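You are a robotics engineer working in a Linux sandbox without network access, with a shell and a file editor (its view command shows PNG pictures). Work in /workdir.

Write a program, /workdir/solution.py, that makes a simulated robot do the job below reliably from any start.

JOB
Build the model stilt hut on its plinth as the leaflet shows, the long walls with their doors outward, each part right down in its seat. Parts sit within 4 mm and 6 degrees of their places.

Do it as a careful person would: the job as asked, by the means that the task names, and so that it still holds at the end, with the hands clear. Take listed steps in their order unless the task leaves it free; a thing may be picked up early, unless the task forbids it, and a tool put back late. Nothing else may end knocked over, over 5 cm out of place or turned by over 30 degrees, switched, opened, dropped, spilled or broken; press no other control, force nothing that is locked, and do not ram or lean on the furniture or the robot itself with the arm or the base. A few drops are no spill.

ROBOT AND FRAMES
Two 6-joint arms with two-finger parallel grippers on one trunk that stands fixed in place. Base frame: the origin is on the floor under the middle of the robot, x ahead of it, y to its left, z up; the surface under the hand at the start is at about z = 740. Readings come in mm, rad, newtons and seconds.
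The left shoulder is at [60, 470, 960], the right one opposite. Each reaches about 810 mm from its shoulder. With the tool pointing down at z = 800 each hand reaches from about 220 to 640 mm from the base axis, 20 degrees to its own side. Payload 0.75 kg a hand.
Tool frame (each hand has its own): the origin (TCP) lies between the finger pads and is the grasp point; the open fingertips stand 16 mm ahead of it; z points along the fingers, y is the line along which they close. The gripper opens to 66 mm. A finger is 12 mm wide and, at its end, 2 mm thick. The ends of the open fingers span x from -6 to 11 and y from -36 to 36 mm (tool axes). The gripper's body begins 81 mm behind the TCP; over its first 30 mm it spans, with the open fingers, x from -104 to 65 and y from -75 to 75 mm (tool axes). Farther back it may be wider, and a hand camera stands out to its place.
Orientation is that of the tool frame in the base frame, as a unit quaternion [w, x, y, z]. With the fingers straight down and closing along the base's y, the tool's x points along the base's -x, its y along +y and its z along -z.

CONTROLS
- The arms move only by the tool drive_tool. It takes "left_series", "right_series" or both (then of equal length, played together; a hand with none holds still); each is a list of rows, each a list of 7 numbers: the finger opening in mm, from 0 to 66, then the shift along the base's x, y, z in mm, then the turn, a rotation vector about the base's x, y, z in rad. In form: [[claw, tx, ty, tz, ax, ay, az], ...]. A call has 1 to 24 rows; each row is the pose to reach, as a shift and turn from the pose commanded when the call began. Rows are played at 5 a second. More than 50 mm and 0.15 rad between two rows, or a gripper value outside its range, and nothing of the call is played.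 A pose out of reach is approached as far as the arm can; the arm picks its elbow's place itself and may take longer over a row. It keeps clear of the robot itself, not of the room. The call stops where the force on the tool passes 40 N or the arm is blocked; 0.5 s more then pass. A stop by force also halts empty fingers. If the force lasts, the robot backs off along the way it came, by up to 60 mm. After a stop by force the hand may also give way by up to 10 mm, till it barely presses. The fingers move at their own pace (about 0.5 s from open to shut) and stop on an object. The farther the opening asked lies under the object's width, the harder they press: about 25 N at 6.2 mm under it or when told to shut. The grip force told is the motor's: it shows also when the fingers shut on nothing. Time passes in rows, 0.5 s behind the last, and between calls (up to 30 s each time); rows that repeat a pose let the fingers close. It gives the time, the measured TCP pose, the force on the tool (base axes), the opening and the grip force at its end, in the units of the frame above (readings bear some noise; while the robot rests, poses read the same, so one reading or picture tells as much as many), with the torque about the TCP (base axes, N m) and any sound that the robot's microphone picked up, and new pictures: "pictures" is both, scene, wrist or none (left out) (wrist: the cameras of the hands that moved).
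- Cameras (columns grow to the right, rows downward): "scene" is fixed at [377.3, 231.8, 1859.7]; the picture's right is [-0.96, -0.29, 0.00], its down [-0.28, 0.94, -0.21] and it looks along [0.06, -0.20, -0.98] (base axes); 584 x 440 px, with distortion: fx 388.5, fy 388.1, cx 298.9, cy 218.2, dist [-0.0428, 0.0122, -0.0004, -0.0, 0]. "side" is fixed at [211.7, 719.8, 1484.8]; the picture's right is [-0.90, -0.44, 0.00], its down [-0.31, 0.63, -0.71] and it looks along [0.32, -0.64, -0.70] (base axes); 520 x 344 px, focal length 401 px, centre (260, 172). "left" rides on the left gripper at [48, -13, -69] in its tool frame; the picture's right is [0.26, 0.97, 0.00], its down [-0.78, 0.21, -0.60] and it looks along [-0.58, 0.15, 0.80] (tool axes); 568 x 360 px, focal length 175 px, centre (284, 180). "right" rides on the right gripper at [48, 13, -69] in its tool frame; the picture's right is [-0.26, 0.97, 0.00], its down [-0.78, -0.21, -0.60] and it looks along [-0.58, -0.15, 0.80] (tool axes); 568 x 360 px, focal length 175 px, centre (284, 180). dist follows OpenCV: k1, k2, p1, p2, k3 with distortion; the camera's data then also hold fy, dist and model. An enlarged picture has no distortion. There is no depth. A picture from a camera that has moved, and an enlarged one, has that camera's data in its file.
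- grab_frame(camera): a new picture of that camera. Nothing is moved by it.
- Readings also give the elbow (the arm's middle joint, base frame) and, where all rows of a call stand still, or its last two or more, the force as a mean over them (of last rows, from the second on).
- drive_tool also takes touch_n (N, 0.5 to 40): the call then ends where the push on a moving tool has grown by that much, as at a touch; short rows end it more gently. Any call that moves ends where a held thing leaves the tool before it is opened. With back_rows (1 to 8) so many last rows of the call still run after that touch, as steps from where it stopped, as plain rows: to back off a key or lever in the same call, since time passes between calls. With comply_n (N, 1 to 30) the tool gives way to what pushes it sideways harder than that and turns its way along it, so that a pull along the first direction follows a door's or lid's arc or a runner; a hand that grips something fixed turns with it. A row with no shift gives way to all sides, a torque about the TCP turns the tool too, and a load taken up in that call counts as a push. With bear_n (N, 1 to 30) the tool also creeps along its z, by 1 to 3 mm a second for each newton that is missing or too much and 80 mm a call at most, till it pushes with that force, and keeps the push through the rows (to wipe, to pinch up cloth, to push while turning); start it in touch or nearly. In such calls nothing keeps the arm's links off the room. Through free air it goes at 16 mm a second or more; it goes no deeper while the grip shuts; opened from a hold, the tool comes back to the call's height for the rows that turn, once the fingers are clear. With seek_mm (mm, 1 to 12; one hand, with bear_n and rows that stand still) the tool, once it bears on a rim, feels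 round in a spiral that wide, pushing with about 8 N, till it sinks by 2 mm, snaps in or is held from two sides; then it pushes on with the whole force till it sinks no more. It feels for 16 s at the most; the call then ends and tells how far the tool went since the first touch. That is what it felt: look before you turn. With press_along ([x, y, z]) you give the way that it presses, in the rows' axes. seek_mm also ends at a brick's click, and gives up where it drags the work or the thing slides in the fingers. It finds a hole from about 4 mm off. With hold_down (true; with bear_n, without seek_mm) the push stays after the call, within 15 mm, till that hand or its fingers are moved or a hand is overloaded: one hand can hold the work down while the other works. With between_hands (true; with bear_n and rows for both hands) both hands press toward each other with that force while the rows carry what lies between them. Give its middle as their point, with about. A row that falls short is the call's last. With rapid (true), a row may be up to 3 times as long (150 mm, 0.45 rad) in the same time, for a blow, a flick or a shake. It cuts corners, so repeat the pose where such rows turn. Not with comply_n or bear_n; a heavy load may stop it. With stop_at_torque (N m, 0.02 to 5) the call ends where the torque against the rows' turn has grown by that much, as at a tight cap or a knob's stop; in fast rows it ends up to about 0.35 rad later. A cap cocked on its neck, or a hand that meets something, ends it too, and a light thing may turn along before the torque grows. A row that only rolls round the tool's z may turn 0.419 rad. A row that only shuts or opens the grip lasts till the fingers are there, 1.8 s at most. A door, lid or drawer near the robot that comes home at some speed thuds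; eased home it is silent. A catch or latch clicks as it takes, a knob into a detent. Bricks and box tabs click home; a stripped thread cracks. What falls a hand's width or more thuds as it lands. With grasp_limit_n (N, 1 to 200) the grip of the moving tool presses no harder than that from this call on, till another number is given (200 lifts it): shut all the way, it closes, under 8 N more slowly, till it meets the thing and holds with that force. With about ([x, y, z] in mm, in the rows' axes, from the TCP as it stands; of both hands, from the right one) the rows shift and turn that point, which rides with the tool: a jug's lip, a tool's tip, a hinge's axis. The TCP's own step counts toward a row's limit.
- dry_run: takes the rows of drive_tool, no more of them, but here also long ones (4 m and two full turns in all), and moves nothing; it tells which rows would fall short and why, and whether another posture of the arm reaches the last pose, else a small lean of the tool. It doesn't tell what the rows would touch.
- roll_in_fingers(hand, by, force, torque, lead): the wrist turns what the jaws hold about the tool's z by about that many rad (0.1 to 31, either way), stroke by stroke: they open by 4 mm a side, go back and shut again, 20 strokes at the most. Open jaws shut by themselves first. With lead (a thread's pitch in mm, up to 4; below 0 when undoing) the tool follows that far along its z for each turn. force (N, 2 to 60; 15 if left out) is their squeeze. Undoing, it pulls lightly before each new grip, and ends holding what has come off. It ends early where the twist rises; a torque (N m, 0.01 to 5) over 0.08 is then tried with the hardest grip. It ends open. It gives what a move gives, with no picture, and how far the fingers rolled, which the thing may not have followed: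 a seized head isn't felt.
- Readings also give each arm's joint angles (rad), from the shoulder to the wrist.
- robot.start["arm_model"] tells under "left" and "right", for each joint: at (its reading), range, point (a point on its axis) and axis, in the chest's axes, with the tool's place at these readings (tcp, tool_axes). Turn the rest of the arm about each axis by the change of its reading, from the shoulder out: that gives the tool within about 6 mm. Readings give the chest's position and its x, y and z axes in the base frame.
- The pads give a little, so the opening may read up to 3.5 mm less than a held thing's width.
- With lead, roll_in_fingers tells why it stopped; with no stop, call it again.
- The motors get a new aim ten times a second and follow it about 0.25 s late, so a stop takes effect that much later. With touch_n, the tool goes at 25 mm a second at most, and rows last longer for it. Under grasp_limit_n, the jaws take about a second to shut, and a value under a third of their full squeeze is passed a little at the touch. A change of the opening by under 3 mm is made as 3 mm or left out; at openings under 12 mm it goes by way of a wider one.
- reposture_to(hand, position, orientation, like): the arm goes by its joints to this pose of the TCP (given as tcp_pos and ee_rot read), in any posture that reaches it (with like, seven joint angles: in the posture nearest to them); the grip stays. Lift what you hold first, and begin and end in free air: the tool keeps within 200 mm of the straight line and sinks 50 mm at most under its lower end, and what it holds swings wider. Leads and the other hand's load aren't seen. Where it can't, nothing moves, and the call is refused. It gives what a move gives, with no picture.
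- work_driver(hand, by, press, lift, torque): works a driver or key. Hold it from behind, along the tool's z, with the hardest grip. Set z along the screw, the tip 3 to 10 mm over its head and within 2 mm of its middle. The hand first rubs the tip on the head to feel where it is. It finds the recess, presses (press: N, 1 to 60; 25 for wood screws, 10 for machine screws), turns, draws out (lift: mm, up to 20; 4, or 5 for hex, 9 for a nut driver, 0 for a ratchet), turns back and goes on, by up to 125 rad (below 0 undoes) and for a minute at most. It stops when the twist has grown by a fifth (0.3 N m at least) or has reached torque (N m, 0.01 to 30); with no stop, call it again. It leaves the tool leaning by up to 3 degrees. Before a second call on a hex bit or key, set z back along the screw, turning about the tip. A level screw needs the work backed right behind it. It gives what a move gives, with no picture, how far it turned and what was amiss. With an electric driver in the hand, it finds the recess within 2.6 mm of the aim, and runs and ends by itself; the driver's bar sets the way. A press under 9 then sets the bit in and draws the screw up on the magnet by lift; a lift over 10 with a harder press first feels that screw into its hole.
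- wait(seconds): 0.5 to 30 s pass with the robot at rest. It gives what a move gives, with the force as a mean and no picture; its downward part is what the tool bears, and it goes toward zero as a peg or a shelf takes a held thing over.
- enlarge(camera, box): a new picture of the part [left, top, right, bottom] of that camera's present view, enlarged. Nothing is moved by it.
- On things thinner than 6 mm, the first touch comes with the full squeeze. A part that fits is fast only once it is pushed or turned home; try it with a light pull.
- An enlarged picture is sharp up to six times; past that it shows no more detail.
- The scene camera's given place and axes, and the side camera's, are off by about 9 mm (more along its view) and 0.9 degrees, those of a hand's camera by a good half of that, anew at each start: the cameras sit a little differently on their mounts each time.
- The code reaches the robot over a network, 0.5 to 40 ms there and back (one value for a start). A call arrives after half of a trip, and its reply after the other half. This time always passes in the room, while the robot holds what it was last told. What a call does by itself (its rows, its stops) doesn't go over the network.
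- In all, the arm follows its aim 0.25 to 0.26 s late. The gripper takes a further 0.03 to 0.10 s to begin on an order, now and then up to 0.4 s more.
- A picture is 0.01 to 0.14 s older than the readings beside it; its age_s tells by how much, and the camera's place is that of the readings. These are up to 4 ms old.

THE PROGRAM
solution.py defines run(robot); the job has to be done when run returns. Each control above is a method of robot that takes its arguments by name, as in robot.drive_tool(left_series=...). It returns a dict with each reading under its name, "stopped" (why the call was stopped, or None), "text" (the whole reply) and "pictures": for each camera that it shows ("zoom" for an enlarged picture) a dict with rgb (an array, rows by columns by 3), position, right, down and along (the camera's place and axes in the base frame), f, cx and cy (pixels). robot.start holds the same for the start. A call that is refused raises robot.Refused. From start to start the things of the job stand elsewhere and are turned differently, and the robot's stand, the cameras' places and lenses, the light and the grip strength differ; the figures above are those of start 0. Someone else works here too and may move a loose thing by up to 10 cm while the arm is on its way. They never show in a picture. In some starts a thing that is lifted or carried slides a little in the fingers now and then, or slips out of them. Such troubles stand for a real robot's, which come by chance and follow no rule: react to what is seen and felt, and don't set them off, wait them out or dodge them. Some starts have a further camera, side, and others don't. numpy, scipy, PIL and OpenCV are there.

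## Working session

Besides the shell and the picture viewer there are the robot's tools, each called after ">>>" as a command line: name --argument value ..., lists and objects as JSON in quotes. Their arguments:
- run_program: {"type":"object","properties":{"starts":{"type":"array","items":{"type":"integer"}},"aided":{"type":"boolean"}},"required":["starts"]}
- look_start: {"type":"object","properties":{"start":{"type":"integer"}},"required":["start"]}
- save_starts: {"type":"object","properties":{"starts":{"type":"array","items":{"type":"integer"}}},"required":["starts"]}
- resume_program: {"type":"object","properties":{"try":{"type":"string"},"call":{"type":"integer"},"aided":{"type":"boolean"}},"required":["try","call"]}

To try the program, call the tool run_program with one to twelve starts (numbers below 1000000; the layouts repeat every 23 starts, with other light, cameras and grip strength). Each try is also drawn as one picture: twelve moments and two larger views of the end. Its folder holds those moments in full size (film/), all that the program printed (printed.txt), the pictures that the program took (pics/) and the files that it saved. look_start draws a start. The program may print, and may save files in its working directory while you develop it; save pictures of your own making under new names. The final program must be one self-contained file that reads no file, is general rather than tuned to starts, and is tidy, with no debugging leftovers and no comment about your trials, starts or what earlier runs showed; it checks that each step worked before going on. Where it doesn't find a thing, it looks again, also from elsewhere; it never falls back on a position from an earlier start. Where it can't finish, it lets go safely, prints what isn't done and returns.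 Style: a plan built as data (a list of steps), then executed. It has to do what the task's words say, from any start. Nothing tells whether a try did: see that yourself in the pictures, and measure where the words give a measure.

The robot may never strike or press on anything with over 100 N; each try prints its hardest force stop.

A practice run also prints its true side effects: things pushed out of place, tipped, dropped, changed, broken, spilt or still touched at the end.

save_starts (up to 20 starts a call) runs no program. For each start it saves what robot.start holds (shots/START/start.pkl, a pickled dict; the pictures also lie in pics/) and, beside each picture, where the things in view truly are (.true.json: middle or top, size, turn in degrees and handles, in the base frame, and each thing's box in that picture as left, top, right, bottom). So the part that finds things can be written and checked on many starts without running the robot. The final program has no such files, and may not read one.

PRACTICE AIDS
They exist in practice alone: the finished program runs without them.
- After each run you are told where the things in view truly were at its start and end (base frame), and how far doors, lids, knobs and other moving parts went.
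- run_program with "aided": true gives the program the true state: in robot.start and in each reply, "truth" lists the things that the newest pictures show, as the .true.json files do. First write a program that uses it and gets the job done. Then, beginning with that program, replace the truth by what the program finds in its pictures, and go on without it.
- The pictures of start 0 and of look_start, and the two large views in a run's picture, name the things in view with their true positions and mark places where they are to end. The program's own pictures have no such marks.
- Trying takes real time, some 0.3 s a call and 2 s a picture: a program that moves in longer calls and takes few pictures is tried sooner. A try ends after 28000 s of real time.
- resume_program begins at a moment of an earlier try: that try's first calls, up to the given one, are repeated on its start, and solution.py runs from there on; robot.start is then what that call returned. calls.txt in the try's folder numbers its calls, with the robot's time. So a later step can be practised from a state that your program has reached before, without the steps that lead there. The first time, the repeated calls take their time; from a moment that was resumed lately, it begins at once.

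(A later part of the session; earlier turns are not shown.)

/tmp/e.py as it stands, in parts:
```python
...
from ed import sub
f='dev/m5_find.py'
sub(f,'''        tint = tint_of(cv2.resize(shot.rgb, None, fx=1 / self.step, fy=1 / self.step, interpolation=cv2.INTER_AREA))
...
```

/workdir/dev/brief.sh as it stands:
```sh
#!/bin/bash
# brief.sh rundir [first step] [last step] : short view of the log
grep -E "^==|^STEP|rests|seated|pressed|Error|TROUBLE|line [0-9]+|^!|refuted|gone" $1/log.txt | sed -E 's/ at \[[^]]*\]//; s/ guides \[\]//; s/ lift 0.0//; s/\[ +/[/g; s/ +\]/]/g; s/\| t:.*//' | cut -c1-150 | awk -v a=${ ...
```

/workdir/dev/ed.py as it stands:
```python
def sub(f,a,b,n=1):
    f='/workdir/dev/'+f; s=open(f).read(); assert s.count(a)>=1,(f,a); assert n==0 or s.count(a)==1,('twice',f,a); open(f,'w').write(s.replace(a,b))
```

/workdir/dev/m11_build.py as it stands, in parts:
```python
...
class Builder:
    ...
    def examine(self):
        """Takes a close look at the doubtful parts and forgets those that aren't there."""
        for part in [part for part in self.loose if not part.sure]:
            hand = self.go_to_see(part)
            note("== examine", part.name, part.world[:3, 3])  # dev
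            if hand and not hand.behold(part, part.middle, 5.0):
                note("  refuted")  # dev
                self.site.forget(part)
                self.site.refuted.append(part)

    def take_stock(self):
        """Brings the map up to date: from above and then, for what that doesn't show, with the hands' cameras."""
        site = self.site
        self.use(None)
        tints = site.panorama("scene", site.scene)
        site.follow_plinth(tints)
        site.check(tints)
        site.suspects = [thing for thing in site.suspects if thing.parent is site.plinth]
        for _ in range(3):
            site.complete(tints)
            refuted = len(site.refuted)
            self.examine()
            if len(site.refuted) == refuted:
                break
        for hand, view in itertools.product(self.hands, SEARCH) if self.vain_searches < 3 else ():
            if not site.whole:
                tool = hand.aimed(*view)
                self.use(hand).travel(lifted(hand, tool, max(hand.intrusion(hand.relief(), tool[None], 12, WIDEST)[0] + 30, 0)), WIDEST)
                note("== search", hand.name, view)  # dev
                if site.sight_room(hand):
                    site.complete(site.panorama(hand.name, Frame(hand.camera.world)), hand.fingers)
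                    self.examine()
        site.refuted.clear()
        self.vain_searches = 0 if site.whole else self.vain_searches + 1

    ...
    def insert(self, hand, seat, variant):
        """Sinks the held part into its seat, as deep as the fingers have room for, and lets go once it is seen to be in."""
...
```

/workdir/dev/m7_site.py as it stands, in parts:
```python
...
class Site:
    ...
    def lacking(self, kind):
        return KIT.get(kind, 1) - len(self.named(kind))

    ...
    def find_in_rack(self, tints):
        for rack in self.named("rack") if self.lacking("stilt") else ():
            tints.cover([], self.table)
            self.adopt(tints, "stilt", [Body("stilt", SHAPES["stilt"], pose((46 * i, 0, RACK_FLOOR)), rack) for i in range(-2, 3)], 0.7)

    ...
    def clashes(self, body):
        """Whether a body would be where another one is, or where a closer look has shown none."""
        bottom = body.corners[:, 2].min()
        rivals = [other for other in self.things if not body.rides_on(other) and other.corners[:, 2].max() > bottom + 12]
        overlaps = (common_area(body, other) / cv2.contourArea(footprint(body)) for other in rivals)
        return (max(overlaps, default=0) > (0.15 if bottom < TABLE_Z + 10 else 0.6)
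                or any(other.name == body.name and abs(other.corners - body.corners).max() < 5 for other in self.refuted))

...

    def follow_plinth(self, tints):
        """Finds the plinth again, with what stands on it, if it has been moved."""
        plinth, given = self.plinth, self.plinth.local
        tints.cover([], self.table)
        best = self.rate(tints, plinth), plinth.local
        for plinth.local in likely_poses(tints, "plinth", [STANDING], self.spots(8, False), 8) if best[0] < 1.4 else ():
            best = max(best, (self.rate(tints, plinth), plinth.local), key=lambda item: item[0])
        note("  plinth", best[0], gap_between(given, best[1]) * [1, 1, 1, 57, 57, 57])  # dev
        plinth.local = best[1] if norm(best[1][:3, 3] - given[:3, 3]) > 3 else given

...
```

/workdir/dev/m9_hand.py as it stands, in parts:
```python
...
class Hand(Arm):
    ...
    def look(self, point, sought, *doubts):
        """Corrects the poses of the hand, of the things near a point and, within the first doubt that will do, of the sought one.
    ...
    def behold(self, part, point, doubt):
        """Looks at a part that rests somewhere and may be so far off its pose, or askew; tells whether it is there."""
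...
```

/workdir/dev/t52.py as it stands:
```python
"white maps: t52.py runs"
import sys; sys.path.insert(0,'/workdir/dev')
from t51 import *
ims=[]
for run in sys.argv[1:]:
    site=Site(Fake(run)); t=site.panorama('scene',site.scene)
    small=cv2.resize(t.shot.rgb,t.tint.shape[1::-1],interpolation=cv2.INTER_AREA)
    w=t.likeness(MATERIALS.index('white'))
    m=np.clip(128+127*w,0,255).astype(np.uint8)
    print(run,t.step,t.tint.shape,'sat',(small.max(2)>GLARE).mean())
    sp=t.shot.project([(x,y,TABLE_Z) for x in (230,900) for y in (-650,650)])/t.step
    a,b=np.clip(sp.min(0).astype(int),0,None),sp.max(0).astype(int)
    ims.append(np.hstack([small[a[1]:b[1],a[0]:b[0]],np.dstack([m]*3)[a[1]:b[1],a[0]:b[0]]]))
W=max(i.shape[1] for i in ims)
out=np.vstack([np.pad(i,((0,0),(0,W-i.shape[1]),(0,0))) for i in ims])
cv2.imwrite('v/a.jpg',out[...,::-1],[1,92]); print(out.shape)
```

View /workdir/v/a.jpg

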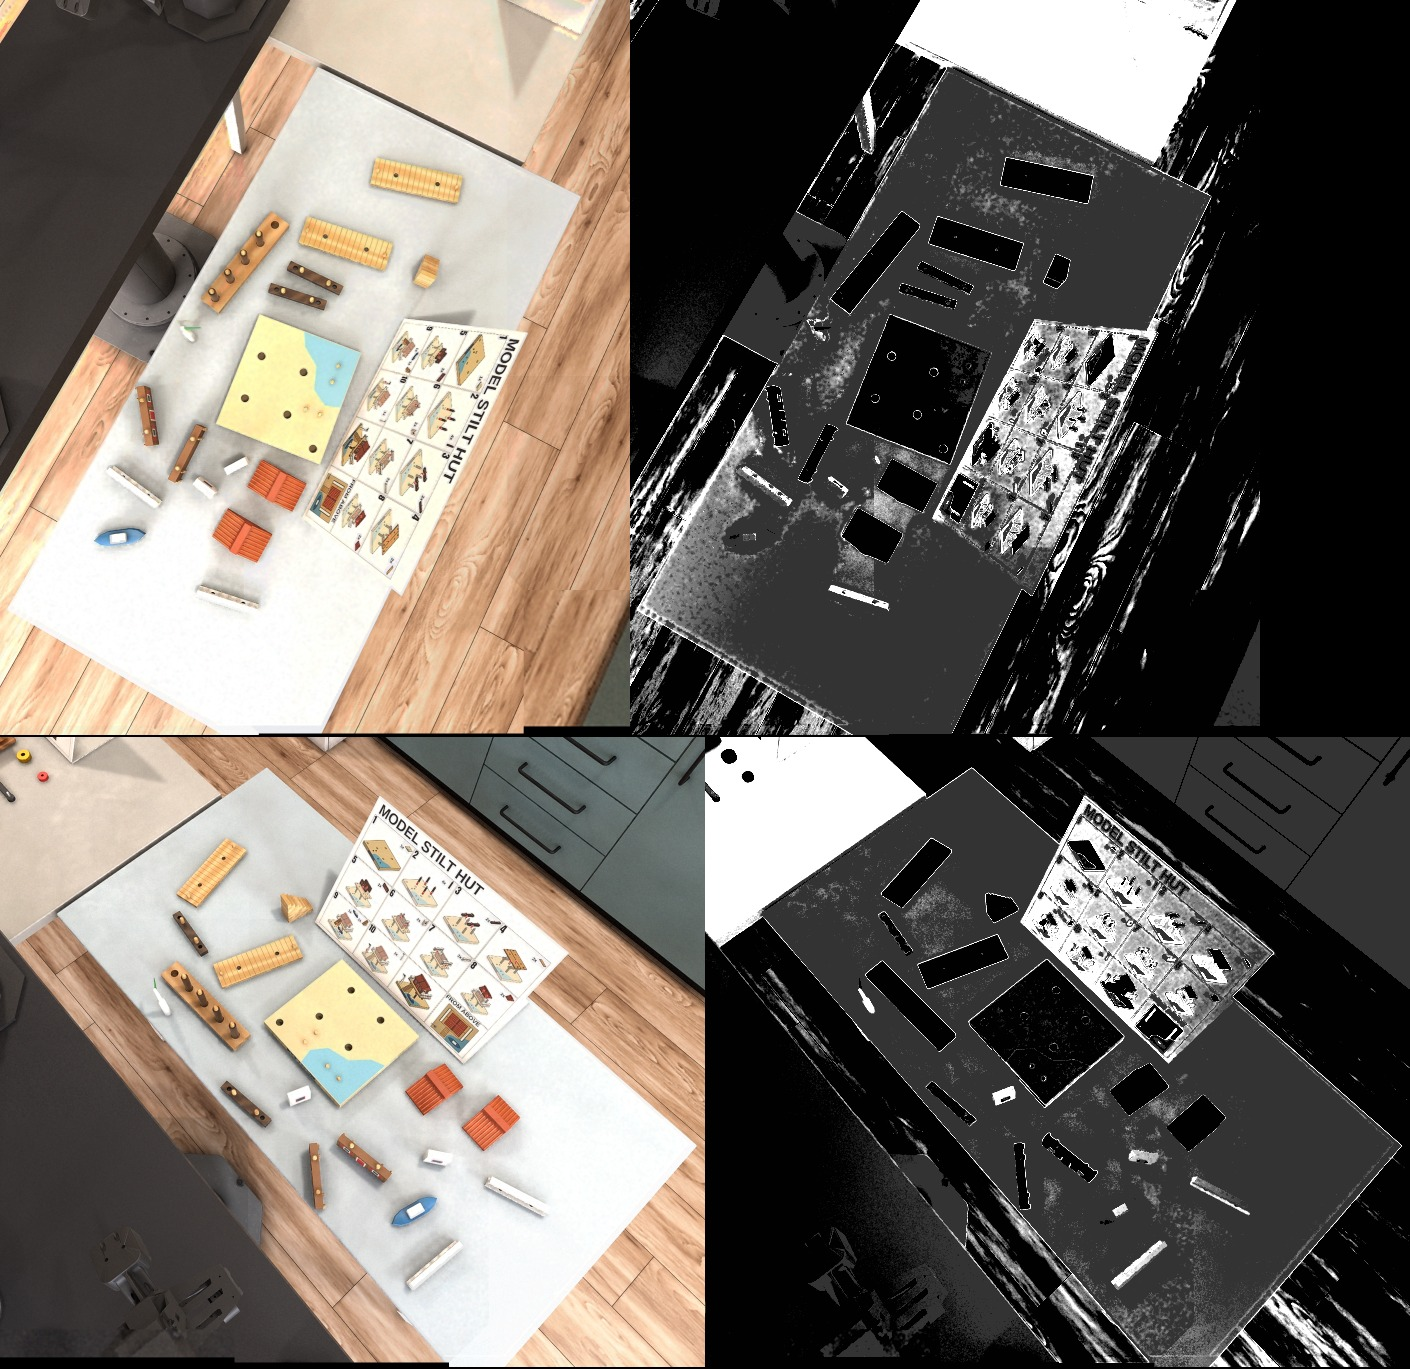

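```bash
cd /workdir; sed -i "s#f='dev/m5_find.py'#f='m5_find.py'#" /tmp/e.py; python3 /tmp/e.py && python3 dev/t52.py 047_start65 047_start1002 && python3 -c "
import cv2; a=cv2.imread('v/a.jpg'); cv2.imwrite('v/a.jpg',a[250:,620:1410][::1,::1])" ; python3 dev/t51.py -v 047_start65 047_start1002 | cut -c1-300
```

```text
047_start65 2 (778, 838, 3) sat 0.20295138995404655
047_start1002 2 (666, 784, 3) sat 0.1764455782312925
(1369, 1410, 3)
plinth [(np.float64(1.72), 534, -121, 740, 0), (np.float64(0.31), 514, -133, 740, 0), (np.float64(0.11), 555, -121, 740, 0)]
rack [(np.float64(1.75), 341, 54, 740, 0), (np.float64(1.02), 334, 8, 740, 0), (np.float64(0.24), 554, 363, 740, 0)]
leaflet [(3.9, 674.0, -105.0), (3.87, 674.0, -112.0), (3.76, 674.0, -105.0), (3.56, 685.0, -98.0), (3.75, 674.0, -112.0)]
stilt [(np.float64(1.63), 337, 3, 744, 1), (np.float64(1.53), 344, 49, 744, 1), (np.float64(1.4), 352, 94, 744, 1), (np.float64(0.61), 330, -42, 744, 1), (np.float64(0.09), 359, 140, 744, 1)]
deck [(np.float64(1.74), 497, 178, 740, 0), (np.float64(1.74), 497, 178, 740, 0), (np.float64(1.67), 560, 362, 740, 0), (np.float64(1.66), 560, 362, 740, 0)]
roof [(np.float64(1.94), 591, -402, 740, 0), (np.float64(1.94), 591, -402, 740, 0), (np.float64(1.92), 603, -293, 740, 0), (np.float64(1.9), 604, -293, 740, 0)]
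beam [(np.float64(1.75), 478, 86, 740, 0), (np.float64(1.72), 466, 37, 740, 0), (np.float64(0.86), 449, 34, 740, 0), (np.float64(0.81), 486, 41, 740, 0)]
wall [(np.float64(1.77), 432, -320, 740, 0), (np.float64(1.65), 334, -298, 740, 0), (np.float64(1.41), 334, -298, 740, 0), (np.float64(1.15), 432, -320, 740, 0)]
stairs [(np.float64(1.68), 662, 203, 740, 0), (np.float64(0.55), 661, 203, 740, 0), (np.float64(0.49), 660, 193, 740, 0)]
boat [(np.float64(1.58), 398, -511, 740, 0)]
railing [(np.float64(1.4), 376, -422, 740, 0), (np.float64(1.38), 623, -511, 740, 0), (np.float64(0.98), 600, -516, 740, 0), (np.float64(0.9), 649, -506, 740, 0)]
end [(np.float64(1.62), 522, -297, 740, 0), (np.float64(1.3), 492, -358, 740, 0), (np.float64(1.06), 515, -307, 740, 0), (np.float64(0.93), 531, -284, 740, 0)]
flag [(np.float64(1.22), 326, -131, 740, 0), (np.float64(1.12), 327, -131, 740, 0), (np.float64(0.68), 326, -131, 740, 0)]
047_start65 L19 missing {'stilt': 1} false ['railing 1.38'] weak ['end 1.30', 'flag 1.22'] table [ 584. -118.] 0.7 leaf [97.  8.] 0.0  19s
plinth [(np.float64(1.48), 552, -52, 740, 0), (np.float64(1.32), 554, -53, 740, 0)]
rack [(np.float64(1.59), 394, 167, 740, 0), (np.float64(0.96), 395, 121, 740, 0), (np.float64(0.39), 535, 171, 740, 0)]
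leaflet [(4.23, 686.0, -37.0), (4.21, 686.0, -37.0), (4.2, 686.0, -37.0), (3.96, 686.0, -41.0), (3.99, 687.0, -40.0)]
stilt [(np.float64(1.71), 395, 90, 744, 0), (np.float64(1.62), 392, 228, 744, 0), (np.float64(1.62), 394, 136, 744, 0), (np.float64(1.57), 393, 182, 744, 0), (np.float64(-0.63), 391, 274, 744, 0)]
deck [(np.float64(1.91), 536, 186, 740, 0), (np.float64(1.9), 536, 186, 740, 0), (np.float64(1.79), 605, 418, 740, 0), (np.float64(1.76), 605, 418, 740, 0)]
roof [(np.float64(1.88), 631, -358, 740, 0), (np.float64(1.88), 631, -358, 740, 0), (np.float64(1.87), 601, -244, 740, 0), (np.float64(1.86), 601, -244, 740, 0)]
beam [(np.float64(1.82), 474, 330, 740, 0), (np.float64(1.82), 474, 330, 740, 0), (np.float64(1.64), 322, -24, 740, 0), (np.float64(1.1), 328, -209, 740, 0)]
wall [(np.float64(1.69), 409, -245, 740, 0), (np.float64(1.69), 325, -210, 740, 0), (np.float64(1.27), 409, -245, 740, 0), (np.float64(1.24), 325, -210, 740, 0)]
stairs [(np.float64(1.76), 676, 219, 740, 0), (np.float64(0.86), 669, 230, 740, 0), (np.float64(0.81), 671, 234, 740, 0)]
boat [(np.float64(1.64), 413, -369, 740, 0)]
railing [(np.float64(1.53), 374, -453, 740, 0), (np.float64(1.38), 563, -475, 740, 0), (np.float64(0.94), 571, -498, 740, 0), (np.float64(0.63), 580, -525, 740, 0)]
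end [(np.float64(1.44), 402, -84, 740, 0), (np.float64(1.2), 506, -333, 740, 0), (np.float64(0.96), 334, 240, 740, 0), (np.float64(0.87), 332, 240, 740, 0)]
flag [(np.float64(1.4), 330, 225, 740, 0), (np.float64(1.29), 330, 224, 740, 0), (np.float64(1.24), 330, 223, 740, 0)]
047_start1002 L13 missing {} false ['railing 1.38'] weak ['end 1.20'] table [584. -20.] -0.8 leaf [98. -1.] 0.4  19s
```

```bash
cd /workdir; grep -n "class Body" -A28 dev/m2_solid.py; grep -n "sure" dev/m*.py | grep -v "^dev/m7_site.py.*rating"; cat dev/runner.py
```

```text
104:class Body(Frame):
105-    def __init__(self, name, shape, local, parent=None):
106-        super().__init__(local, parent)
107-        self.name, self.shape, self.home, self.sure = name, shape, local, True
108-
109-    @property
110-    def corners(self):
111-        return apply(self.world, self.shape.corners)
112-
113-    @property
114-    def middle(self):
115-        return apply(self.world, self.shape.middle)
dev/m11_build.py:66:        for part in [part for part in self.loose if not part.sure]:
dev/m11_build.py:235:        seat.part.sure, seat.part = False, None
dev/m11_build.py:248:        """Makes sure, from a second side if in doubt, that a part is right down in its seat; presses it home or takes it for loose."""
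dev/m2_solid.py:107:        self.name, self.shape, self.home, self.sure = name, shape, local, True
dev/m4_vision.py:285:        """The pose of a free frame and its covariance as the pictures alone give them, no surer than the floor."""
dev/m7_site.py:145:                thing.sure = False
dev/m9_hand.py:242:        part.sure = self.look(point, part, level, askew) > 0.55
dev/m9_hand.py:244:        return part.sure
dev/m9_hand.py:384:        part.local, part.sure = place, False
import sys; sys.path.insert(0,'/workdir/dev')
from m11_build import *
import harness, traceback, os, json
def run(robot):
    cfg=json.load(open('/workdir/dev/cfg.json'))
    robot=harness.Counting(robot); first=0
    if robot.start['t']>0:
        first=cfg['step']; b,robot.n=harness.load(robot,'/workdir/runs/%s/ck%02d.pkl'%(cfg['run'],first))
    else: b=Builder(robot)
    robot.builder=b; robot.chaos=cfg.get('chaos')
    plan=make_plan(b)
    for i,step in list(enumerate(plan))[first:cfg.get('last',99)]:
        harness.save(robot,(b,robot.n),'ck%02d.pkl'%i); note('STEP',i,step.title.replace(' ','_')[-12:],'call',robot.n)
        try:
            if not carry_out(b,step): note('TROUBLE gave up'); print('gave up',step.title); break
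        except Exception: note(traceback.format_exc()); print('crash'); break
```

```bash
cd /workdir; grep -h "== examine" -A6 runs/04[4-6]_start*/log.txt | grep -E "examine|look |refuted" | cut -c1-110 | head -70
```

```text
== examine railing [ 703.6  -407.99  740.  ]
  #17 look t80
  look railing [  0.82 264.28] vote -0.5 all [  0.94 151.52] bias [-0.15 -0.15 -0.22 -0.12  0.04  0.07] sd [1.
  refuted
== examine end [ 515.51 -152.58  740.  ]
  #18 look t83
  look end [  0.91 121.96] vote -0.31 all [  0.78 728.8 ] bias [ 0.44 -0.57  0.12 -0.1   0.03 -0.21] sd [0.69 
== examine railing [304.07  61.99 795.  ]
  #34 look t383
  look railing [ 0.28 94.92] vote 0.0 all [  0.76 180.44] bias [ 0.38 -0.29  0.33 -0.04  0.14  0.02] sd [1.   
  refuted
== examine railing [ 703.7  -407.85  740.  ]
  #93 look t871
  look railing [  0.81 236.84] vote -0.21 all [  0.96 112.24] bias [-0.07  0.07  0.02 -0.08  0.1   0.08] sd [1
== examine deck [ 489.33 -515.43  778.39]
  #98 look t899
  look deck [  0.02 404.08] vote -0.99 all [ 0.9  85.92] bias [0. 0. 0. 0. 0. 0.] sd [3.18 1.03 0.3  0.05 0.38
  refuted
== examine railing [ 703.31 -407.98  740.  ]
  #122 look t1015
  look railing [  0.81 232.8 ] vote -0.35 all [  0.97 117.56] bias [-0.12  0.03 -0.11 -0.07  0.09  0.06] sd [1
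== examine deck [ 404.13 -600.79  755.19]
  #127 look t1045
  look deck [  0.05 245.8 ] vote -0.97 all [  0.96 205.  ] bias [0. 0. 0. 0. 0. 0.] sd [1.25 1.17 0.34 0.05 0.
  refuted
== examine railing [ 703.19 -407.95  740.  ]
  #150 look t1156
  look railing [  0.82 265.28] vote -0.52 all [ 0.95 94.52] bias [ 0.09 -0.15 -0.2  -0.11  0.05  0.  ] sd [1.0
  refuted
== examine deck [ 332.13 -596.83  755.19]
  #156 look t1265
  look deck [  0.5 153.4] vote -0.21 all [ 0.94 41.36] bias [-0.48  1.54 -0.1  -0.22 -0.09  0.02] sd [1.42 1.1
  refuted
== examine railing [ 703.69 -407.85  740.  ]
  #174 look t1623
  look railing [  0.8  239.12] vote -0.42 all [  0.95 128.8 ] bias [-0.17  0.02  0.01 -0.06  0.07  0.07] sd [1
== examine deck [ 477.01 -527.31  778.39]
  #179 look t1653
  look deck [  0.02 379.  ] vote -0.99 all [ 0.91 99.  ] bias [0. 0. 0. 0. 0. 0.] sd [1.95 1.05 0.31 0.05 0.35
  refuted
== examine railing [ 703.23 -407.75  740.  ]
  #197 look t1734
  look railing [  0.82 265.08] vote -0.53 all [  0.94 154.36] bias [-0.12 -0.05 -0.37 -0.15  0.04  0.06] sd [1
  refuted
== examine deck [ 477.24 -524.89  778.39]
  #203 look t1861
  look deck [  0.01 396.  ] vote -0.99 all [ 0.92 91.28] bias [0. 0. 0. 0. 0. 0.] sd [3.81 1.03 0.3  0.05 0.46
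  refuted
== examine railing [ 703.67 -407.85  740.  ]
  #221 look t2202
  look railing [  0.83 247.56] vote -0.4 all [ 0.94 38.24] bias [-0.17  0.2  -0.36  0.03  0.08  0.01] sd [1.07
== examine deck [ 376.86 -589.75  755.19]
  #226 look t2230
  look deck [  0.2  182.16] vote -0.99 all [  0.95 113.96] bias [0. 0. 0. 0. 0. 0.] sd [3.5  1.5  3.24 4.72 4.
  refuted
== examine railing [ 703.26 -407.97  740.  ]
  #244 look t2314
  look railing [  0.85 254.24] vote -0.46 all [ 0.98 44.6 ] bias [-0.23  0.05 -0.19  0.02  0.09  0.01] sd [1.0
  refuted
== examine deck [ 468.91 -529.02  778.39]
  #250 look t2449
  look deck [  0.  509.6] vote -0.99 all [ 0.96 80.12] bias [0. 0. 0. 0. 0. 0.] sd [3.2  1.1  0.32 0.05 0.19 0
  refuted
== examine railing [ 703.69 -407.85  740.  ]
  #268 look t2781
  look railing [  0.82 228.6 ] vote -0.17 all [  0.94 186.6 ] bias [-0.01 -0.05 -0.27 -0.14 -0.04  0.04] sd [1
== examine deck [ 347.73 -593.26  755.19]
  #273 look t2809
  look deck [  0.07 221.72] vote -0.98 all [ 0.98 44.52] bias [0. 0. 0. 0. 0. 0.] sd [1.27 1.13 0.33 0.05 0.12
  refuted
```

```bash
cd /workdir; cat > /tmp/e.py <<'E'
import sys; sys.path.insert(0,'/workdir/dev')
from ed import sub
f='m9_hand.py'
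sub(f,'''        part.sure = self.look(point, part, level, askew) > 0.55
        part.home = part.local
''','''        part.support = self.look(point, part, level, askew)
        part.home, part.sure = part.local, part.support > 0.55
''')
sub('m2_solid.py','''        self.name, self.shape, self.home, self.sure = name, shape, local, True
''','''        self.name, self.shape, self.home, self.sure, self.support = name, shape, local, True, 0.0
''')
f='m11_build.py'
sub(f,'''        """Takes a close look at the doubtful parts and forgets those that aren't there."""
''','''        """Takes a close look at the doubtful parts and sets aside those that aren't clearly there."""
''')
sub(f,'''            if hand and not hand.behold(part, part.middle, 5.0):
''','''            if not (hand and hand.behold(part, part.middle, 5.0) and part.support > 0.72):
''')
sub(f,'''        site.refuted.clear()
''','''        site.reinstate()
''')
f='m7_site.py'
sub(f,'''    def follow_plinth(self, tints):''','''    def reinstate(self):
        """Takes back the parts that a close look has shown but faintly, where no better ones have been found."""
        faint, self.refuted = [part for part in self.refuted if part.sure], []
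        for part in sorted(faint, key=lambda part: -part.support):
            if self.lacking(part.name) and not self.clashes(part):
                self.things.append(part)

    def follow_plinth(self, tints):''')
sub(f,'''for i in range(-2, 3)], 0.7)''','''for i in range(-2, 3)], 0.5)''')
E
python3 /tmp/e.py; (python3 dev/t51.py 047_start100{0,1,3,4,5,6,7,8,9} 047_start1010 046_start5{1,2,4} > /tmp/a.txt 2>&1 &  python3 dev/t51.py 017_start{23..34} 018_start{35..45} > /tmp/b.txt 2>&1; wait); cat /tmp/a.txt /tmp/b.txt | cut -c1-200
```

```text
Still running in the background as job /tmp/bash_jobs.1000/43c7e0de522e (pid 10475).
```

```bash
cd /workdir; bash dev/brief.sh runs/046_start52 24 24 | cut -c1-900; cat dev/t42.py; cat dev/t48.py; sed -n '1080,1095p' runs/046_start52/calls.txt | cut -c1-260
```

```text
24 c1081 |== flagpole left cost 0.84 tilt 0.0 t 1109.5 |! call 1091 drive_tool 'stopped in row 1 (left hand): the force on the tool passed its limit at 48 N (the readings are from after the stop); the comma |TROUBLE the left hand was stopped on its way |== flagpole left cost 1.0 tilt 0.0 t 1122.5 |! call 1114 drive_tool 'stopped in row 1 (left hand): the force on the tool passed its limit at 46 N (the readings are from after the stop); the comma |TROUBLE the left hand was stopped on its way |== flagpole left cost 1.05 tilt 0.0 t 1139.2 |! call 1137 drive_tool 'stopped in row 1 (left hand): the force on the tool passed its limit at 46 N (the readings are from after the stop); the comma |TROUBLE the left hand was stopped on its way |== flagpole left cost 0.85 tilt 0.0 t 1155.8 |! call 1160 drive_tool 'stopped in row 1 (left hand): the force on the tool passed its limit at 46 N (the reading
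"rows of one call as tool positions"
import sys,json; sys.path.insert(0,'/workdir/dev')
from m6_arm import *
np.set_printoptions(suppress=True,precision=1,linewidth=220)
for l in open('runs/%s/calls.jsonl'%sys.argv[1]):
    n,k,a,r,st=json.loads(l)
    if str(n) in sys.argv[2:]:
        for name in ('left','right'):
            if name+'_series' in a:
                c=np.array(st[name]['command'])
                for i,row in enumerate(a[name+'_series']):
                    R=rot(row[4:])@c[:3,:3]; print(n,name,i+1,row[0],c[:3,3]+row[1:4],R[:,2].round(2).tolist(),R[:,1].round(2).tolist())
                print(r['t'],r['stopped'],r[name+'_tcp_pos'],r[name+'_grip_width'],r[name+'_finger_force'],r[name+'_contact_force'])
from t45 import *
I=lambda v:' '.join('%3d'%round(x) for x in v)
R=calls(sys.argv[1],sys.argv[2]); first=True
for a,r in zip(R,R[1:]):
    if int(sys.argv[3])<=r['n']<=int(sys.argv[4]):
        if first: print('q',r['q'].round(2).tolist()); first=False
        print(r['n'],len(r['qc'])-1,'dc',I(1e3*(r['qc'][-1]-r['qc'][0])[[0,1,2,4]]),'|dq',I(1e3*(r['q']-r['q0'])[[0,1,2,4]]),'|lag',I(1e3*(r['qc'][-1]-r['q'])[[0,1,2,4]]),'|tau',I(r['tau'][[1,2,4]]*[10,10,100]),'| est',I(1e3*r['slack'][[1,7,2,8,4,10]]),'dX',I(10*r['J'][:3]@(r['q']-r['q0'])))
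1080 1104.2 s grab_frame
1081 1104.2 s enlarge
1082 1109.5 s drive_tool
1083 1112.7 s drive_tool
1084 1112.7 s grab_frame
1085 1112.8 s enlarge
1086 1113.7 s drive_tool
1087 1114.5 s drive_tool
1088 1115.2 s drive_tool
1089 1115.2 s grab_frame
1090 1115.3 s enlarge
1091 1116.5 s drive_tool
1092 1117.3 s drive_tool
1093 1118.0 s drive_tool
1094 1121.8 s drive_tool
1095 1122.5 s reposture_to
```

```bash
cd /workdir; cat dev/m6_arm.py
```

```text
from m5_find import *
# ---------------------------------------------------------------- one arm

UPPER_ARM, FOREARM, HAND_LENGTH = np.array([59.4, 0, 300]), 300.1, 199.9
LOWEST = np.array([-3.05, -1.815, 0.46, -3.05, -1.83, -3.05])
HIGHEST = np.array([3.05, 1.22, 3.1, 3.05, 2.2, 3.05])
WIDEST = 66.0
STIFFNESS = 1000 * np.array([43.0, 265, 227, 10, 37, 10.4])


def finger_shape(side):
    mirrored = lambda outline, z: [(x, side * y, z) for x, y in outline]
    tip = mirrored(rectangle(-2.6, 7.3, 0.2, 1.75), 16)
    root = [(-16.1, 3.8), (15.9, 2.0), (15.5, 19.2), (-13.3, 19.2)]
    behind = [mirrored(rectangle(-18, 18, 0, 22), -22), mirrored(rectangle(-26, 26, 0, 42), -81)]
    return Shape([Solid([tip, mirrored(root, -24)], "black", round_=True), Solid(behind, "black", drawn=False)])


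class Kinematics:
    """Joint angles to tool poses and back, in the frame of the shoulder."""

    def __init__(self, side):
        self.sign = -side

    def links(self, q):
        s = self.sign
        upper = rot_z(s * q[0]) @ rot_y(q[1])
        fore = upper @ rot_y(q[2])
        wrist = fore @ rot_z(s * q[3])
        tool = wrist @ rot_y(q[4]) @ rot_z(s * q[5])
        elbow = upper @ UPPER_ARM
        centre = elbow + FOREARM * fore[:, 2]
        axes = np.array([s * UP, upper[:, 1], upper[:, 1], s * fore[:, 2], wrist[:, 1], s * tool[:, 2]])
        return pose(centre + HAND_LENGTH * tool[:, 2], tool), axes, np.array([0 * UP, 0 * UP, elbow, centre, centre, centre])

    def forward(self, q):
        return self.links(q)[0]

    def jacobian(self, q):
        tool, axes, pivots = self.links(q)
        return np.vstack([np.cross(axes, tool[:3, 3] - pivots).T, axes.T])

    def loads(self, q):
        """The moment of the arm's weight about each joint, as the hand's weight times so many millimetres."""
        tool, axes, pivots = self.links(q)
        levers = 0.6 * (pivots[3] - pivots) + (pivots[3] + tool[:3, 3]) / 2 - pivots
        levers[:2] += 0.5 * pivots[2]
        return axes[:, 1] * levers[:, 0] - axes[:, 0] * levers[:, 1]

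    def backward(self, tools):
        """Joint angles for tool poses (... x 4 x 4); out of reach, the elbow's lies under its range."""
        centre = tools[..., :3, 3] - HAND_LENGTH * tools[..., :3, 2]
        upper, crook = norm(UPPER_ARM), math.atan2(UPPER_ARM[0], UPPER_ARM[2])
        cosine = (np.square(centre).sum(-1) - upper ** 2 - FOREARM ** 2) / (2 * upper * FOREARM)
        bend = np.arccos(np.clip(cosine, -1, 1))
        swing = np.arctan2(centre[..., 1], centre[..., 0])
        lift = (np.arctan2(np.hypot(centre[..., 0], centre[..., 1]), centre[..., 2])
                - np.arctan2(FOREARM * np.sin(bend), upper + FOREARM * np.cos(bend)) - crook)
        c, s, pitch = np.cos(swing), np.sin(swing), lift + bend + crook
        fore = np.stack([np.stack([c * np.cos(pitch), s * np.cos(pitch), -np.sin(pitch)], -1), np.stack([-s, c, 0 * c], -1),
                         np.stack([c * np.sin(pitch), s * np.sin(pitch), np.cos(pitch)], -1)], -2)
        w = fore @ tools[..., :3, :3]
        return np.stack([self.sign * swing, lift, bend + crook, self.sign * np.arctan2(w[..., 1, 2], w[..., 0, 2]),
                         np.arccos(np.clip(w[..., 2, 2], -1, 1)), self.sign * np.arctan2(w[..., 2, 1], -w[..., 2, 0])], -1)


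class Calibration:
    """The true joint zeros, shoulder pose and camera mount, fitted to where the hand camera saw itself."""

    SPREAD = np.r_[[0.008] * 3, [0.03] * 3, 14, 14, 1.5, 0.005, 0.005, 0.009, [5.0] * 3, [0.007] * 3]

    def __init__(self, kinematics, shoulder, mount):
        self.kinematics, self.given_shoulder, self.given_mount = kinematics, shoulder, mount
        self.sightings, self.covariance = [], np.diag(self.SPREAD ** 2)
        self.adopt(np.zeros(18))

    def adopt(self, errors):
        self.errors, self.zero = errors, errors[:6]
        self.shoulder, self.mount = self.given_shoulder @ nudge(errors[6:12]), self.given_mount @ nudge(errors[12:])

    def tool(self, q):
        return self.shoulder @ self.kinematics.forward(q + self.zero)

    def joints(self, tools):
        return self.kinematics.backward(inverse(self.shoulder) @ tools) - self.zero

    def camera(self, q):
        """The camera's pose and how its twist depends on the errors; for q None, its pose on the tool."""
        if q is None:
            return self.mount, np.eye(18)[12:]
        tool, axes, pivots = self.kinematics.links(q + self.zero)
        camera = tool @ self.mount
        turning = lambda axes, pivots: np.c_[np.cross(axes, camera[:3, 3] - pivots) @ camera[:3, :3], axes @ camera[:3, :3]]
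        slope = np.vstack([turning(axes, pivots), np.c_[camera[:3, :3], np.zeros((3, 3))], turning(np.eye(3), 0), np.eye(6)])
        return self.shoulder @ camera, slope.T

    def doubt(self, q):
        slope = self.camera(q)[1]
        return slope @ self.covariance @ slope.T

    def learn(self, q, seen, covariance):
        self.sightings = self.sightings[:8] + self.sightings[8:][-40:] + [(q, seen, np.linalg.inv(covariance))]
        for rounds in range(3):
            information = np.diag(self.SPREAD ** -2.0)
            pull = -information @ self.errors
            for q, seen, weight in self.sightings:
                camera, slope = self.camera(q)
                miss = twist_between(camera, seen)
                weight = weight / (1 + miss @ weight @ miss / 20 * (rounds > 0))
                information, pull = information + slope.T @ weight @ slope, pull + slope.T @ weight @ miss
            self.covariance = np.linalg.inv(information)
            self.adopt(self.errors + self.covariance @ pull)


class Slack:
    """How far each joint's command has to lead it, either way, before it moves.

    Sag and friction grow with a joint's load; the rest is learnt on the way, as six middles and six half widths."""

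    SAG, FRICTION = np.array([0, -23.5, -20, -70, -50, 0]) / 1e6, np.array([0, 13.5, 11, 0, 0, 0]) / 1e6
    JERK = np.array([0.0018, 0.0013, 0.0018, 0.0016, 0.0014, 0.0018])

    def __init__(self, kinematics):
        self.kinematics = kinematics
        self.state = np.r_[np.zeros(6), 0.0025, 0.002, 0.001, 0.002, 0.0025, 0.002]
        self.covariance = np.diag([0.006 ** 2] * 6 + [0.0015 ** 2] * 6)

    def band(self, q):
        loads = self.kinematics.loads(q)
        return self.state[:6] + self.SAG * loads, np.maximum(self.state[6:] + self.FRICTION * abs(loads), 0.001)

    def leads(self, q, ways, present):
        """The leads that move joints these ways; the others keep their present ones, short of moving."""
        middle, half = self.band(q)
        return np.where(ways, middle + ways * half, np.clip(present, middle - 0.85 * half, middle + 0.85 * half))

    def loosen(self, q, change):
        """Grows the doubt with a change of the commands, as the pose that the motors aim at wanders."""
        jacobian = self.kinematics.jacobian(q)
        aim, turn = np.linalg.inv(jacobian), norm(change[:5])
        wander = np.repeat([min(0.045 * norm(jacobian[:3] @ change), 2.0), 1e-4 * min(norm(jacobian[3:] @ change), 0.3)], 3)
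        self.covariance[:6, :6] += aim * wander @ aim.T
        self.covariance += np.diag([0.0008 ** 2 + (0.002 * turn) ** 2] * 6 + [0.00002 ** 2 + (0.0002 * turn) ** 2] * 6)

    def learn(self, q, ways, lag, moved):
        """Takes in by how much the joints lagged behind their commands at the end of a move."""
        went = abs(moved) > 0.002
        ways = np.where(went, np.sign(moved), ways)
        for j in sorted(np.flatnonzero(ways), key=lambda j: not went[j]):
            row, miss = np.eye(12)[j] + ways[j] * np.eye(12)[6 + j], (lag - self.leads(q, ways, lag))[j]
            if went[j] or miss * ways[j] > 0:
                gain = self.covariance @ row / (row @ self.covariance @ row + self.JERK[j] ** 2)
                self.state += gain * miss
                self.covariance -= went[j] * np.outer(gain, row @ self.covariance)


class Arm:
    def __init__(self, robot, name):
        self.robot, self.name, self.side = robot, name, 1 if name == "left" else -1
        self.kinematics = Kinematics(self.side)
        self.slack, self.shoulder = Slack(self.kinematics), pose((60, 470 * self.side, 960))
        self.command, self.opening, self.astray = self.read_pose(robot.start), WIDEST, True
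        mount = inverse(self.command) @ camera_pose(robot.start["pictures"][name])
        self.truth = Calibration(self.kinematics, self.shoulder, mount)
        self.hand, self.bias = Frame(np.eye(4)), np.eye(4)
        self.camera = Frame(mount, self.hand)
        self.fingers = [Body("finger", finger_shape(s), np.eye(4), self.hand) for s in BOTH]
        self.read(robot.start)

    def read_pose(self, reply):
        w, x, y, z = reply[self.name + "_ee_rot"]
        return pose(reply[self.name + "_tcp_pos"], Rotation.from_quat([x, y, z, w]).as_matrix())

    def read(self, reply):
        """Takes the joint angles from a reply, refined by the finer reading of the tool's place."""
        q = np.delete(reply[self.name + "_joint angles"], 2)
        miss = gap_between(self.shoulder @ self.kinematics.forward(q), self.read_pose(reply))
        weight = 1 / np.array([0.1] * 3 + [0.0013] * 3)
        slope = self.kinematics.jacobian(q) * weight[:, None]
        self.q = q + np.linalg.solve(slope.T @ slope + np.eye(6) / 0.0007 ** 2, slope.T @ (miss * weight))
        self.width, self.reply = reply[self.name + "_grip_width"], reply
        self.update()

    def update(self):
        self.hand.local, self.camera.local = self.truth.tool(self.q) @ self.bias, self.truth.mount
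        for side, finger in zip(BOTH, self.fingers):
            finger.local = pose((0, side * self.width / 2, 0))

    def joints(self, tools):
        return self.truth.joints(tools @ inverse(self.bias))

    @property
    def commanded(self):
        return self.kinematics.backward(inverse(self.shoulder) @ self.command)

    def send(self, commands, **options):
        """Plays joint commands as rows, with more rows between those that lie too far apart."""
        tools, last = [], self.commanded
        self.slack.loosen(commands[-1], commands[-1] - last)
        for q in commands:
            gap = gap_between(self.kinematics.forward(last), self.kinematics.forward(q))
            count = math.ceil(max(norm(gap[:3]) / 44, norm(gap[3:]) / 0.13, 0.1))
            tools += [self.shoulder @ self.kinematics.forward(step) for step in np.linspace(last, q, count + 1)[1:]]
            last = q
        while tools:
            batch, tools = tools[:24], tools[24:]
            rows = [[float(self.opening), *map(float, gap_between(self.command, tool))] for tool in batch]
            reply = self.robot.drive_tool(**{self.name + "_series": rows}, **options)
            self.read(reply)
            self.command = batch[-1]
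            if reply["stopped"]:
                self.command, self.astray = self.shoulder @ self.kinematics.forward(self.q + self.slack.band(self.q)[0]), True
                return reply["stopped"]
        return None

    def follow(self, path, learn=True, hold=0):
        """Moves through joint angles, each joint's command leading it by its slack."""
        start, at, turned_at, ways, present, commands = self.q, self.q, self.q, np.zeros(6), self.commanded - self.q, []
        for q in path:
            moving = abs(q - at) > 0.0007
            turned_at = np.where(moving & (ways * (q - at) < 0), at, turned_at)
            ways, at = np.where(moving, np.sign(q - at), ways), np.where(moving, q, at)
            commands.append(q + self.slack.leads(q, ways, present))
        stopped = self.send(commands + [commands[-1]] * hold)
        if learn and not stopped:
            moved = np.where(turned_at == start, self.q - start, (at - turned_at) * (abs(at - turned_at) > 0.015))
            self.slack.learn(self.q, ways, commands[-1] - self.q, moved)
        return stopped

    def creep(self, goal, point, care, learn=True):
        """One short step toward a pose, by only those joints whose jerk costs less than it gains; care weighs the misses."""
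        now, slope = self.hand.world, self.kinematics.jacobian(self.q + self.truth.zero)
        slope[:3] += np.cross(slope[3:].T, now[:3, :3] @ point).T
        miss = np.r_[apply(goal, point) - apply(now, point), gap_between(now, goal)[3:]] * care
        slope, present, options = slope * care[:, None], self.commanded - self.q, []
        for used in itertools.product((0, 1), repeat=6):
            step = np.linalg.lstsq(slope * used, miss, rcond=None)[0] * used
            crossing = self.slack.leads(self.q, np.sign(step), present) - present
            jerks = used * (np.square(self.slack.JERK) + np.square(0.08 * crossing))
            options.append((np.square(miss - slope @ step).sum() + np.square(slope).sum(0) @ jerks, step))
        step = min(options, key=lambda option: option[0])[1]
        return self.follow([self.q + step], learn) if step.any() else None

    def repost(self, q):
        """Goes to a posture by the robot's own means, after which the commanded pose is known exactly."""
        tool, self.astray = self.shoulder @ self.kinematics.forward(q), False
        x, y, z, w = Rotation.from_matrix(tool[:3, :3]).as_quat()
        self.read(self.robot.reposture_to(hand=self.name, position=tool[:3, 3].tolist(), orientation=[w, x, y, z],
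                                          like=np.insert(q, 2, 0).tolist()))
        self.command = tool
```

```bash
cd /workdir; cat /tmp/bash_jobs.1000/43c7e0de522e/stdout | cut -c1-170
```

```text
047_start1000 L11 missing {} false ['railing 1.83'] weak ['flag 1.23'] table [636. -71.] 0.4 leaf [ 59. -10.] -0.7  20s
047_start1001 L12 missing {} false ['railing 1.85'] weak [] table [588. -70.] -0.8 leaf [94. -5.] -0.9  20s
047_start1003 L14 missing {} false ['railing 1.80'] weak ['flag 1.29'] table [534. -69.] 0.6 leaf [96.  1.] -0.4  21s
047_start1004 L15 missing {} false ['railing 1.68'] weak [] table [ 535. -120.] 0.1 leaf [ 82. -48.] 0.8  26s
047_start1005 L16 missing {} false ['railing 1.84'] weak ['flag 1.10'] table [535.  31.] 0.2 leaf [94. -0.] -0.0  21s
047_start1006 L17 missing {} false ['railing 1.75'] weak [] table [536.  84.] 0.1 leaf [ 88. -34.] 2.1  21s
047_start1007 L18 missing {} false ['railing 1.77'] weak [] table [535.  76.] 0.3 leaf [94.  4.] 0.4  23s
047_start1008 L19 missing {} false ['railing 1.83'] weak [] table [ 586. -117.] -0.1 leaf [92. -1.] -0.2  22s
047_start1009 L20 missing {} false ['railing 1.48'] weak [] table [536.  31.] 0.9 leaf [100. -31.] 0.7  23s
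047_start1010 L21 missing {} false ['railing 1.56'] weak ['flag 1.25'] table [635.  29.] -0.5 leaf [ 88. -12.] 2.4  23s
046_start51 L5 missing {} false ['railing 1.56'] weak ['end 1.26'] table [581.  32.] -0.6 leaf [100.   1.] -0.4  24s
046_start52 L6 missing {} false ['railing 1.72'] weak [] table [585. -19.] -0.2 leaf [101. -81.] -0.2  23s
046_start54 L8 missing {} false ['railing 1.56'] weak [] table [ 586. -121.] -0.1 leaf [94.  8.] -0.2  21s
017_start23 L0 missing {} false ['railing 1.45'] weak [] table [584. -21.] 0.4 leaf [92. 11.] 1.0  21s
017_start24 L1 missing {} false ['railing 1.63'] weak [] table [586. -69.] 0.3 leaf [94. 14.] -0.9  24s
017_start25 L2 missing {} false ['railing 1.74'] weak [] table [636.  35.] -0.3 leaf [66. -5.] 1.3  29s
017_start26 L3 missing {'boat': 1} false ['railing 1.86'] weak [] table [536. -17.] 0.0 leaf [65. 33.] -0.3  29s
017_start27 L4 missing {} false ['railing 1.55'] weak ['flag 1.26'] table [586.  26.] -0.6 leaf [78. 29.] -1.2  28s
017_start28 L5 missing {} false ['railing 1.91'] weak [] table [585.  32.] 1.1 leaf [93.  1.] -0.3  27s
017_start29 L6 missing {} false ['railing 1.77'] weak [] table [582. -20.] -0.1 leaf [107. -83.] 0.0  24s
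017_start30 L7 missing {'boat': 1} false ['railing 1.77'] weak ['flag 1.22'] table [537.  83.] 0.8 leaf [98. 35.] 1.1  29s
017_start31 L8 missing {} false ['railing 1.52'] weak [] table [ 584. -122.] -0.7 leaf [98.  6.] -0.1  24s
017_start32 L9 missing {} false ['railing 1.75'] weak [] table [635. -21.] -0.8 leaf [ 94. -42.] 1.9  22s
017_start33 L10 missing {} false ['railing 1.72'] weak [] table [584. -71.] -0.3 leaf [104.  -2.] -0.7  23s
017_start34 L11 missing {} false ['railing 1.87'] weak ['flag 1.19'] table [636. -74.] 0.4 leaf [59. -8.] -0.7  24s
018_start35 L12 missing {} false ['railing 1.91'] weak [] table [586. -69.] 0.3 leaf [97. -5.] -1.0  22s
018_start36 L13 missing {} false ['railing 1.67'] weak [] table [586. -21.] 0.7 leaf [93.  2.] 0.2  26s
018_start37 L14 missing {} false ['railing 1.47'] weak ['end 1.26', 'end 1.23'] table [536. -69.] 0.0 leaf [92. -1.] -0.1  27s
018_start38 L15 missing {} false ['railing 1.36'] weak ['end 1.22', 'end 1.21', 'flag 1.28'] table [ 534. -120.] -0.2 leaf [ 85. -45.] 0.6  26s
018_start39 L16 missing {} false ['railing 1.71'] weak ['flag 1.29'] table [534.  29.] -0.3 leaf [98.  3.] -0.1  26s
018_start40 L17 missing {} false ['railing 1.56'] weak [] table [534.  81.] -0.2 leaf [ 91. -29.] 2.1  24s
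018_start41 L18 missing {} false ['railing 1.65'] weak ['end 1.25'] table [533.  77.] 0.1 leaf [100.   0.] 0.6  24s
018_start42 L19 missing {'flag': 1} false ['railing 1.58'] weak [] table [ 586. -123.] -0.3 leaf [92.  2.] 0.3  24s
018_start43 L20 missing {} false ['railing 1.78'] weak ['flag 1.01'] table [534.  28.] -0.8 leaf [108. -31.] 0.7  21s
018_start44 L21 missing {} false ['railing 1.89'] weak [] table [636.  32.] 0.5 leaf [ 85. -13.] 2.4  31s
018_start45 L22 missing {} false ['railing 1.55'] weak [] table [636. -17.] 0.2 leaf [97. -6.] -1.9  28s
```

```bash
cd /workdir; awk '/STEP 24/{f=1} f' runs/046_start52/log.txt | head -32 | cut -c1-260; python3 dev/t42.py 046_start52 1088 1091 1092 1114
```

```text
STEP 24 rt_19_(flag) call 1081
== flagpole left cost 0.84 tilt 0.0 at [-0. -2. 61.]  t 1109.5
  alone 0.87 [-0.4  -2.35 -0.   -0.   -0.   -0.59]
  alone 0.86 [ 0.27 -4.12 -0.37 -0.9  -0.38 -0.49]
  #149 look t1296
  each []
  look flag [  0.86 132.12] vote 0.44 all [  0.89 196.2 ] bias [ 0.04  0.17  0.45  0.05  0.09 -0.01] sd [1.04 1.06 0.05 0.05 0.05 0.82]
  hover 0.54 7.52
  hover 1.15 2.91
  hover 0.6 -0.05
  alone 0.83 [ 0.04  0.11 -0.   -0.   -0.    0.15]
  alone 0.83 [ 0.19 -0.04 -0.44  0.03 -0.07  0.15]
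  #150 look t1298
  each []
  look flag [  0.83 150.6 ] vote 0.5 all [  0.9  191.52] bias [ 0.02  0.17  0.22  0.11  0.08 -0.01] sd [0.87 0.87 0.05 0.05 0.05 0.67]
! call 1091 drive_tool 'stopped in row 1 (left hand): the force on the tool passed its limit at 48 N (the readings are from after the stop); the commanded pose is now the measured one' | left joints allow a turn about the tool's z of: [1.571, -4.363] / stops s
TROUBLE the left hand was stopped on its way
  plinth 1.32 [ 0.08 -0.12 -0.    0.   -0.   -0.  ]
  #151 review t1310
== flagpole left cost 1.0 tilt 0.0 at [-0. -2. 61.]  t 1122.5
  alone 0.85 [ 0.1  -0.26 -0.    0.   -0.01 -0.28]
  alone 0.86 [ 0.48 -0.61 -1.95  0.24 -0.14 -0.35]
  #152 look t1315
  each []
  look flag [  0.84 136.44] vote 0.36 all [  0.89 212.2 ] bias [-0.01  0.01  0.47  0.13  0.03  0.01] sd [1.04 1.06 0.05 0.05 0.05 0.77]
  hover 0.5 6.54
  hover 1.25 2.3
  hover 0.22 0.22
  alone 0.82 [-0.2  -0.17 -0.   -0.    0.    0.05]
  alone 0.83 [-0.25 -0.27 -0.31  0.01  0.04  0.04]
  #153 look t1318
  each []
1088 left 1 34.8 [358.8 331.2 874.9] [-0.03, 0.01, -1.0] [0.96, -0.27, -0.03]
1115.2 None [356.9, 331.6, 874.2] 34.2 0.0 [-1.7, 0.6, 3.7]
1091 left 1 34.8 [356.6 331.4 839. ] [-0.03, -0.0, -1.0] [0.96, -0.27, -0.03]
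1116.5 stopped in row 1 (left hand): the force on the tool passed its limit at 48 N (the readings are from after the stop); the commanded pose is now the measured one [363.9, 327.4, 862.4] 34.6 0.7 [-1.2, 1.5, 4.0]
1092 left 1 34.8 [367.1 325.7 867.5] [0.02, -0.03, -1.0] [0.96, -0.27, 0.03]
1117.3 None [363.8, 327.5, 862.4] 34.6 0.0 [-1.1, 0.5, 2.7]
1114 left 1 34.8 [357.4 331.2 840.1] [-0.02, 0.02, -1.0] [0.96, -0.27, -0.03]
1133.2 stopped in row 1 (left hand): the force on the tool passed its limit at 46 N (the readings are from after the stop); the commanded pose is now the measured one [364.1, 326.5, 862.4] 34.6 0.2 [-0.6, 0.1, 3.9]
```

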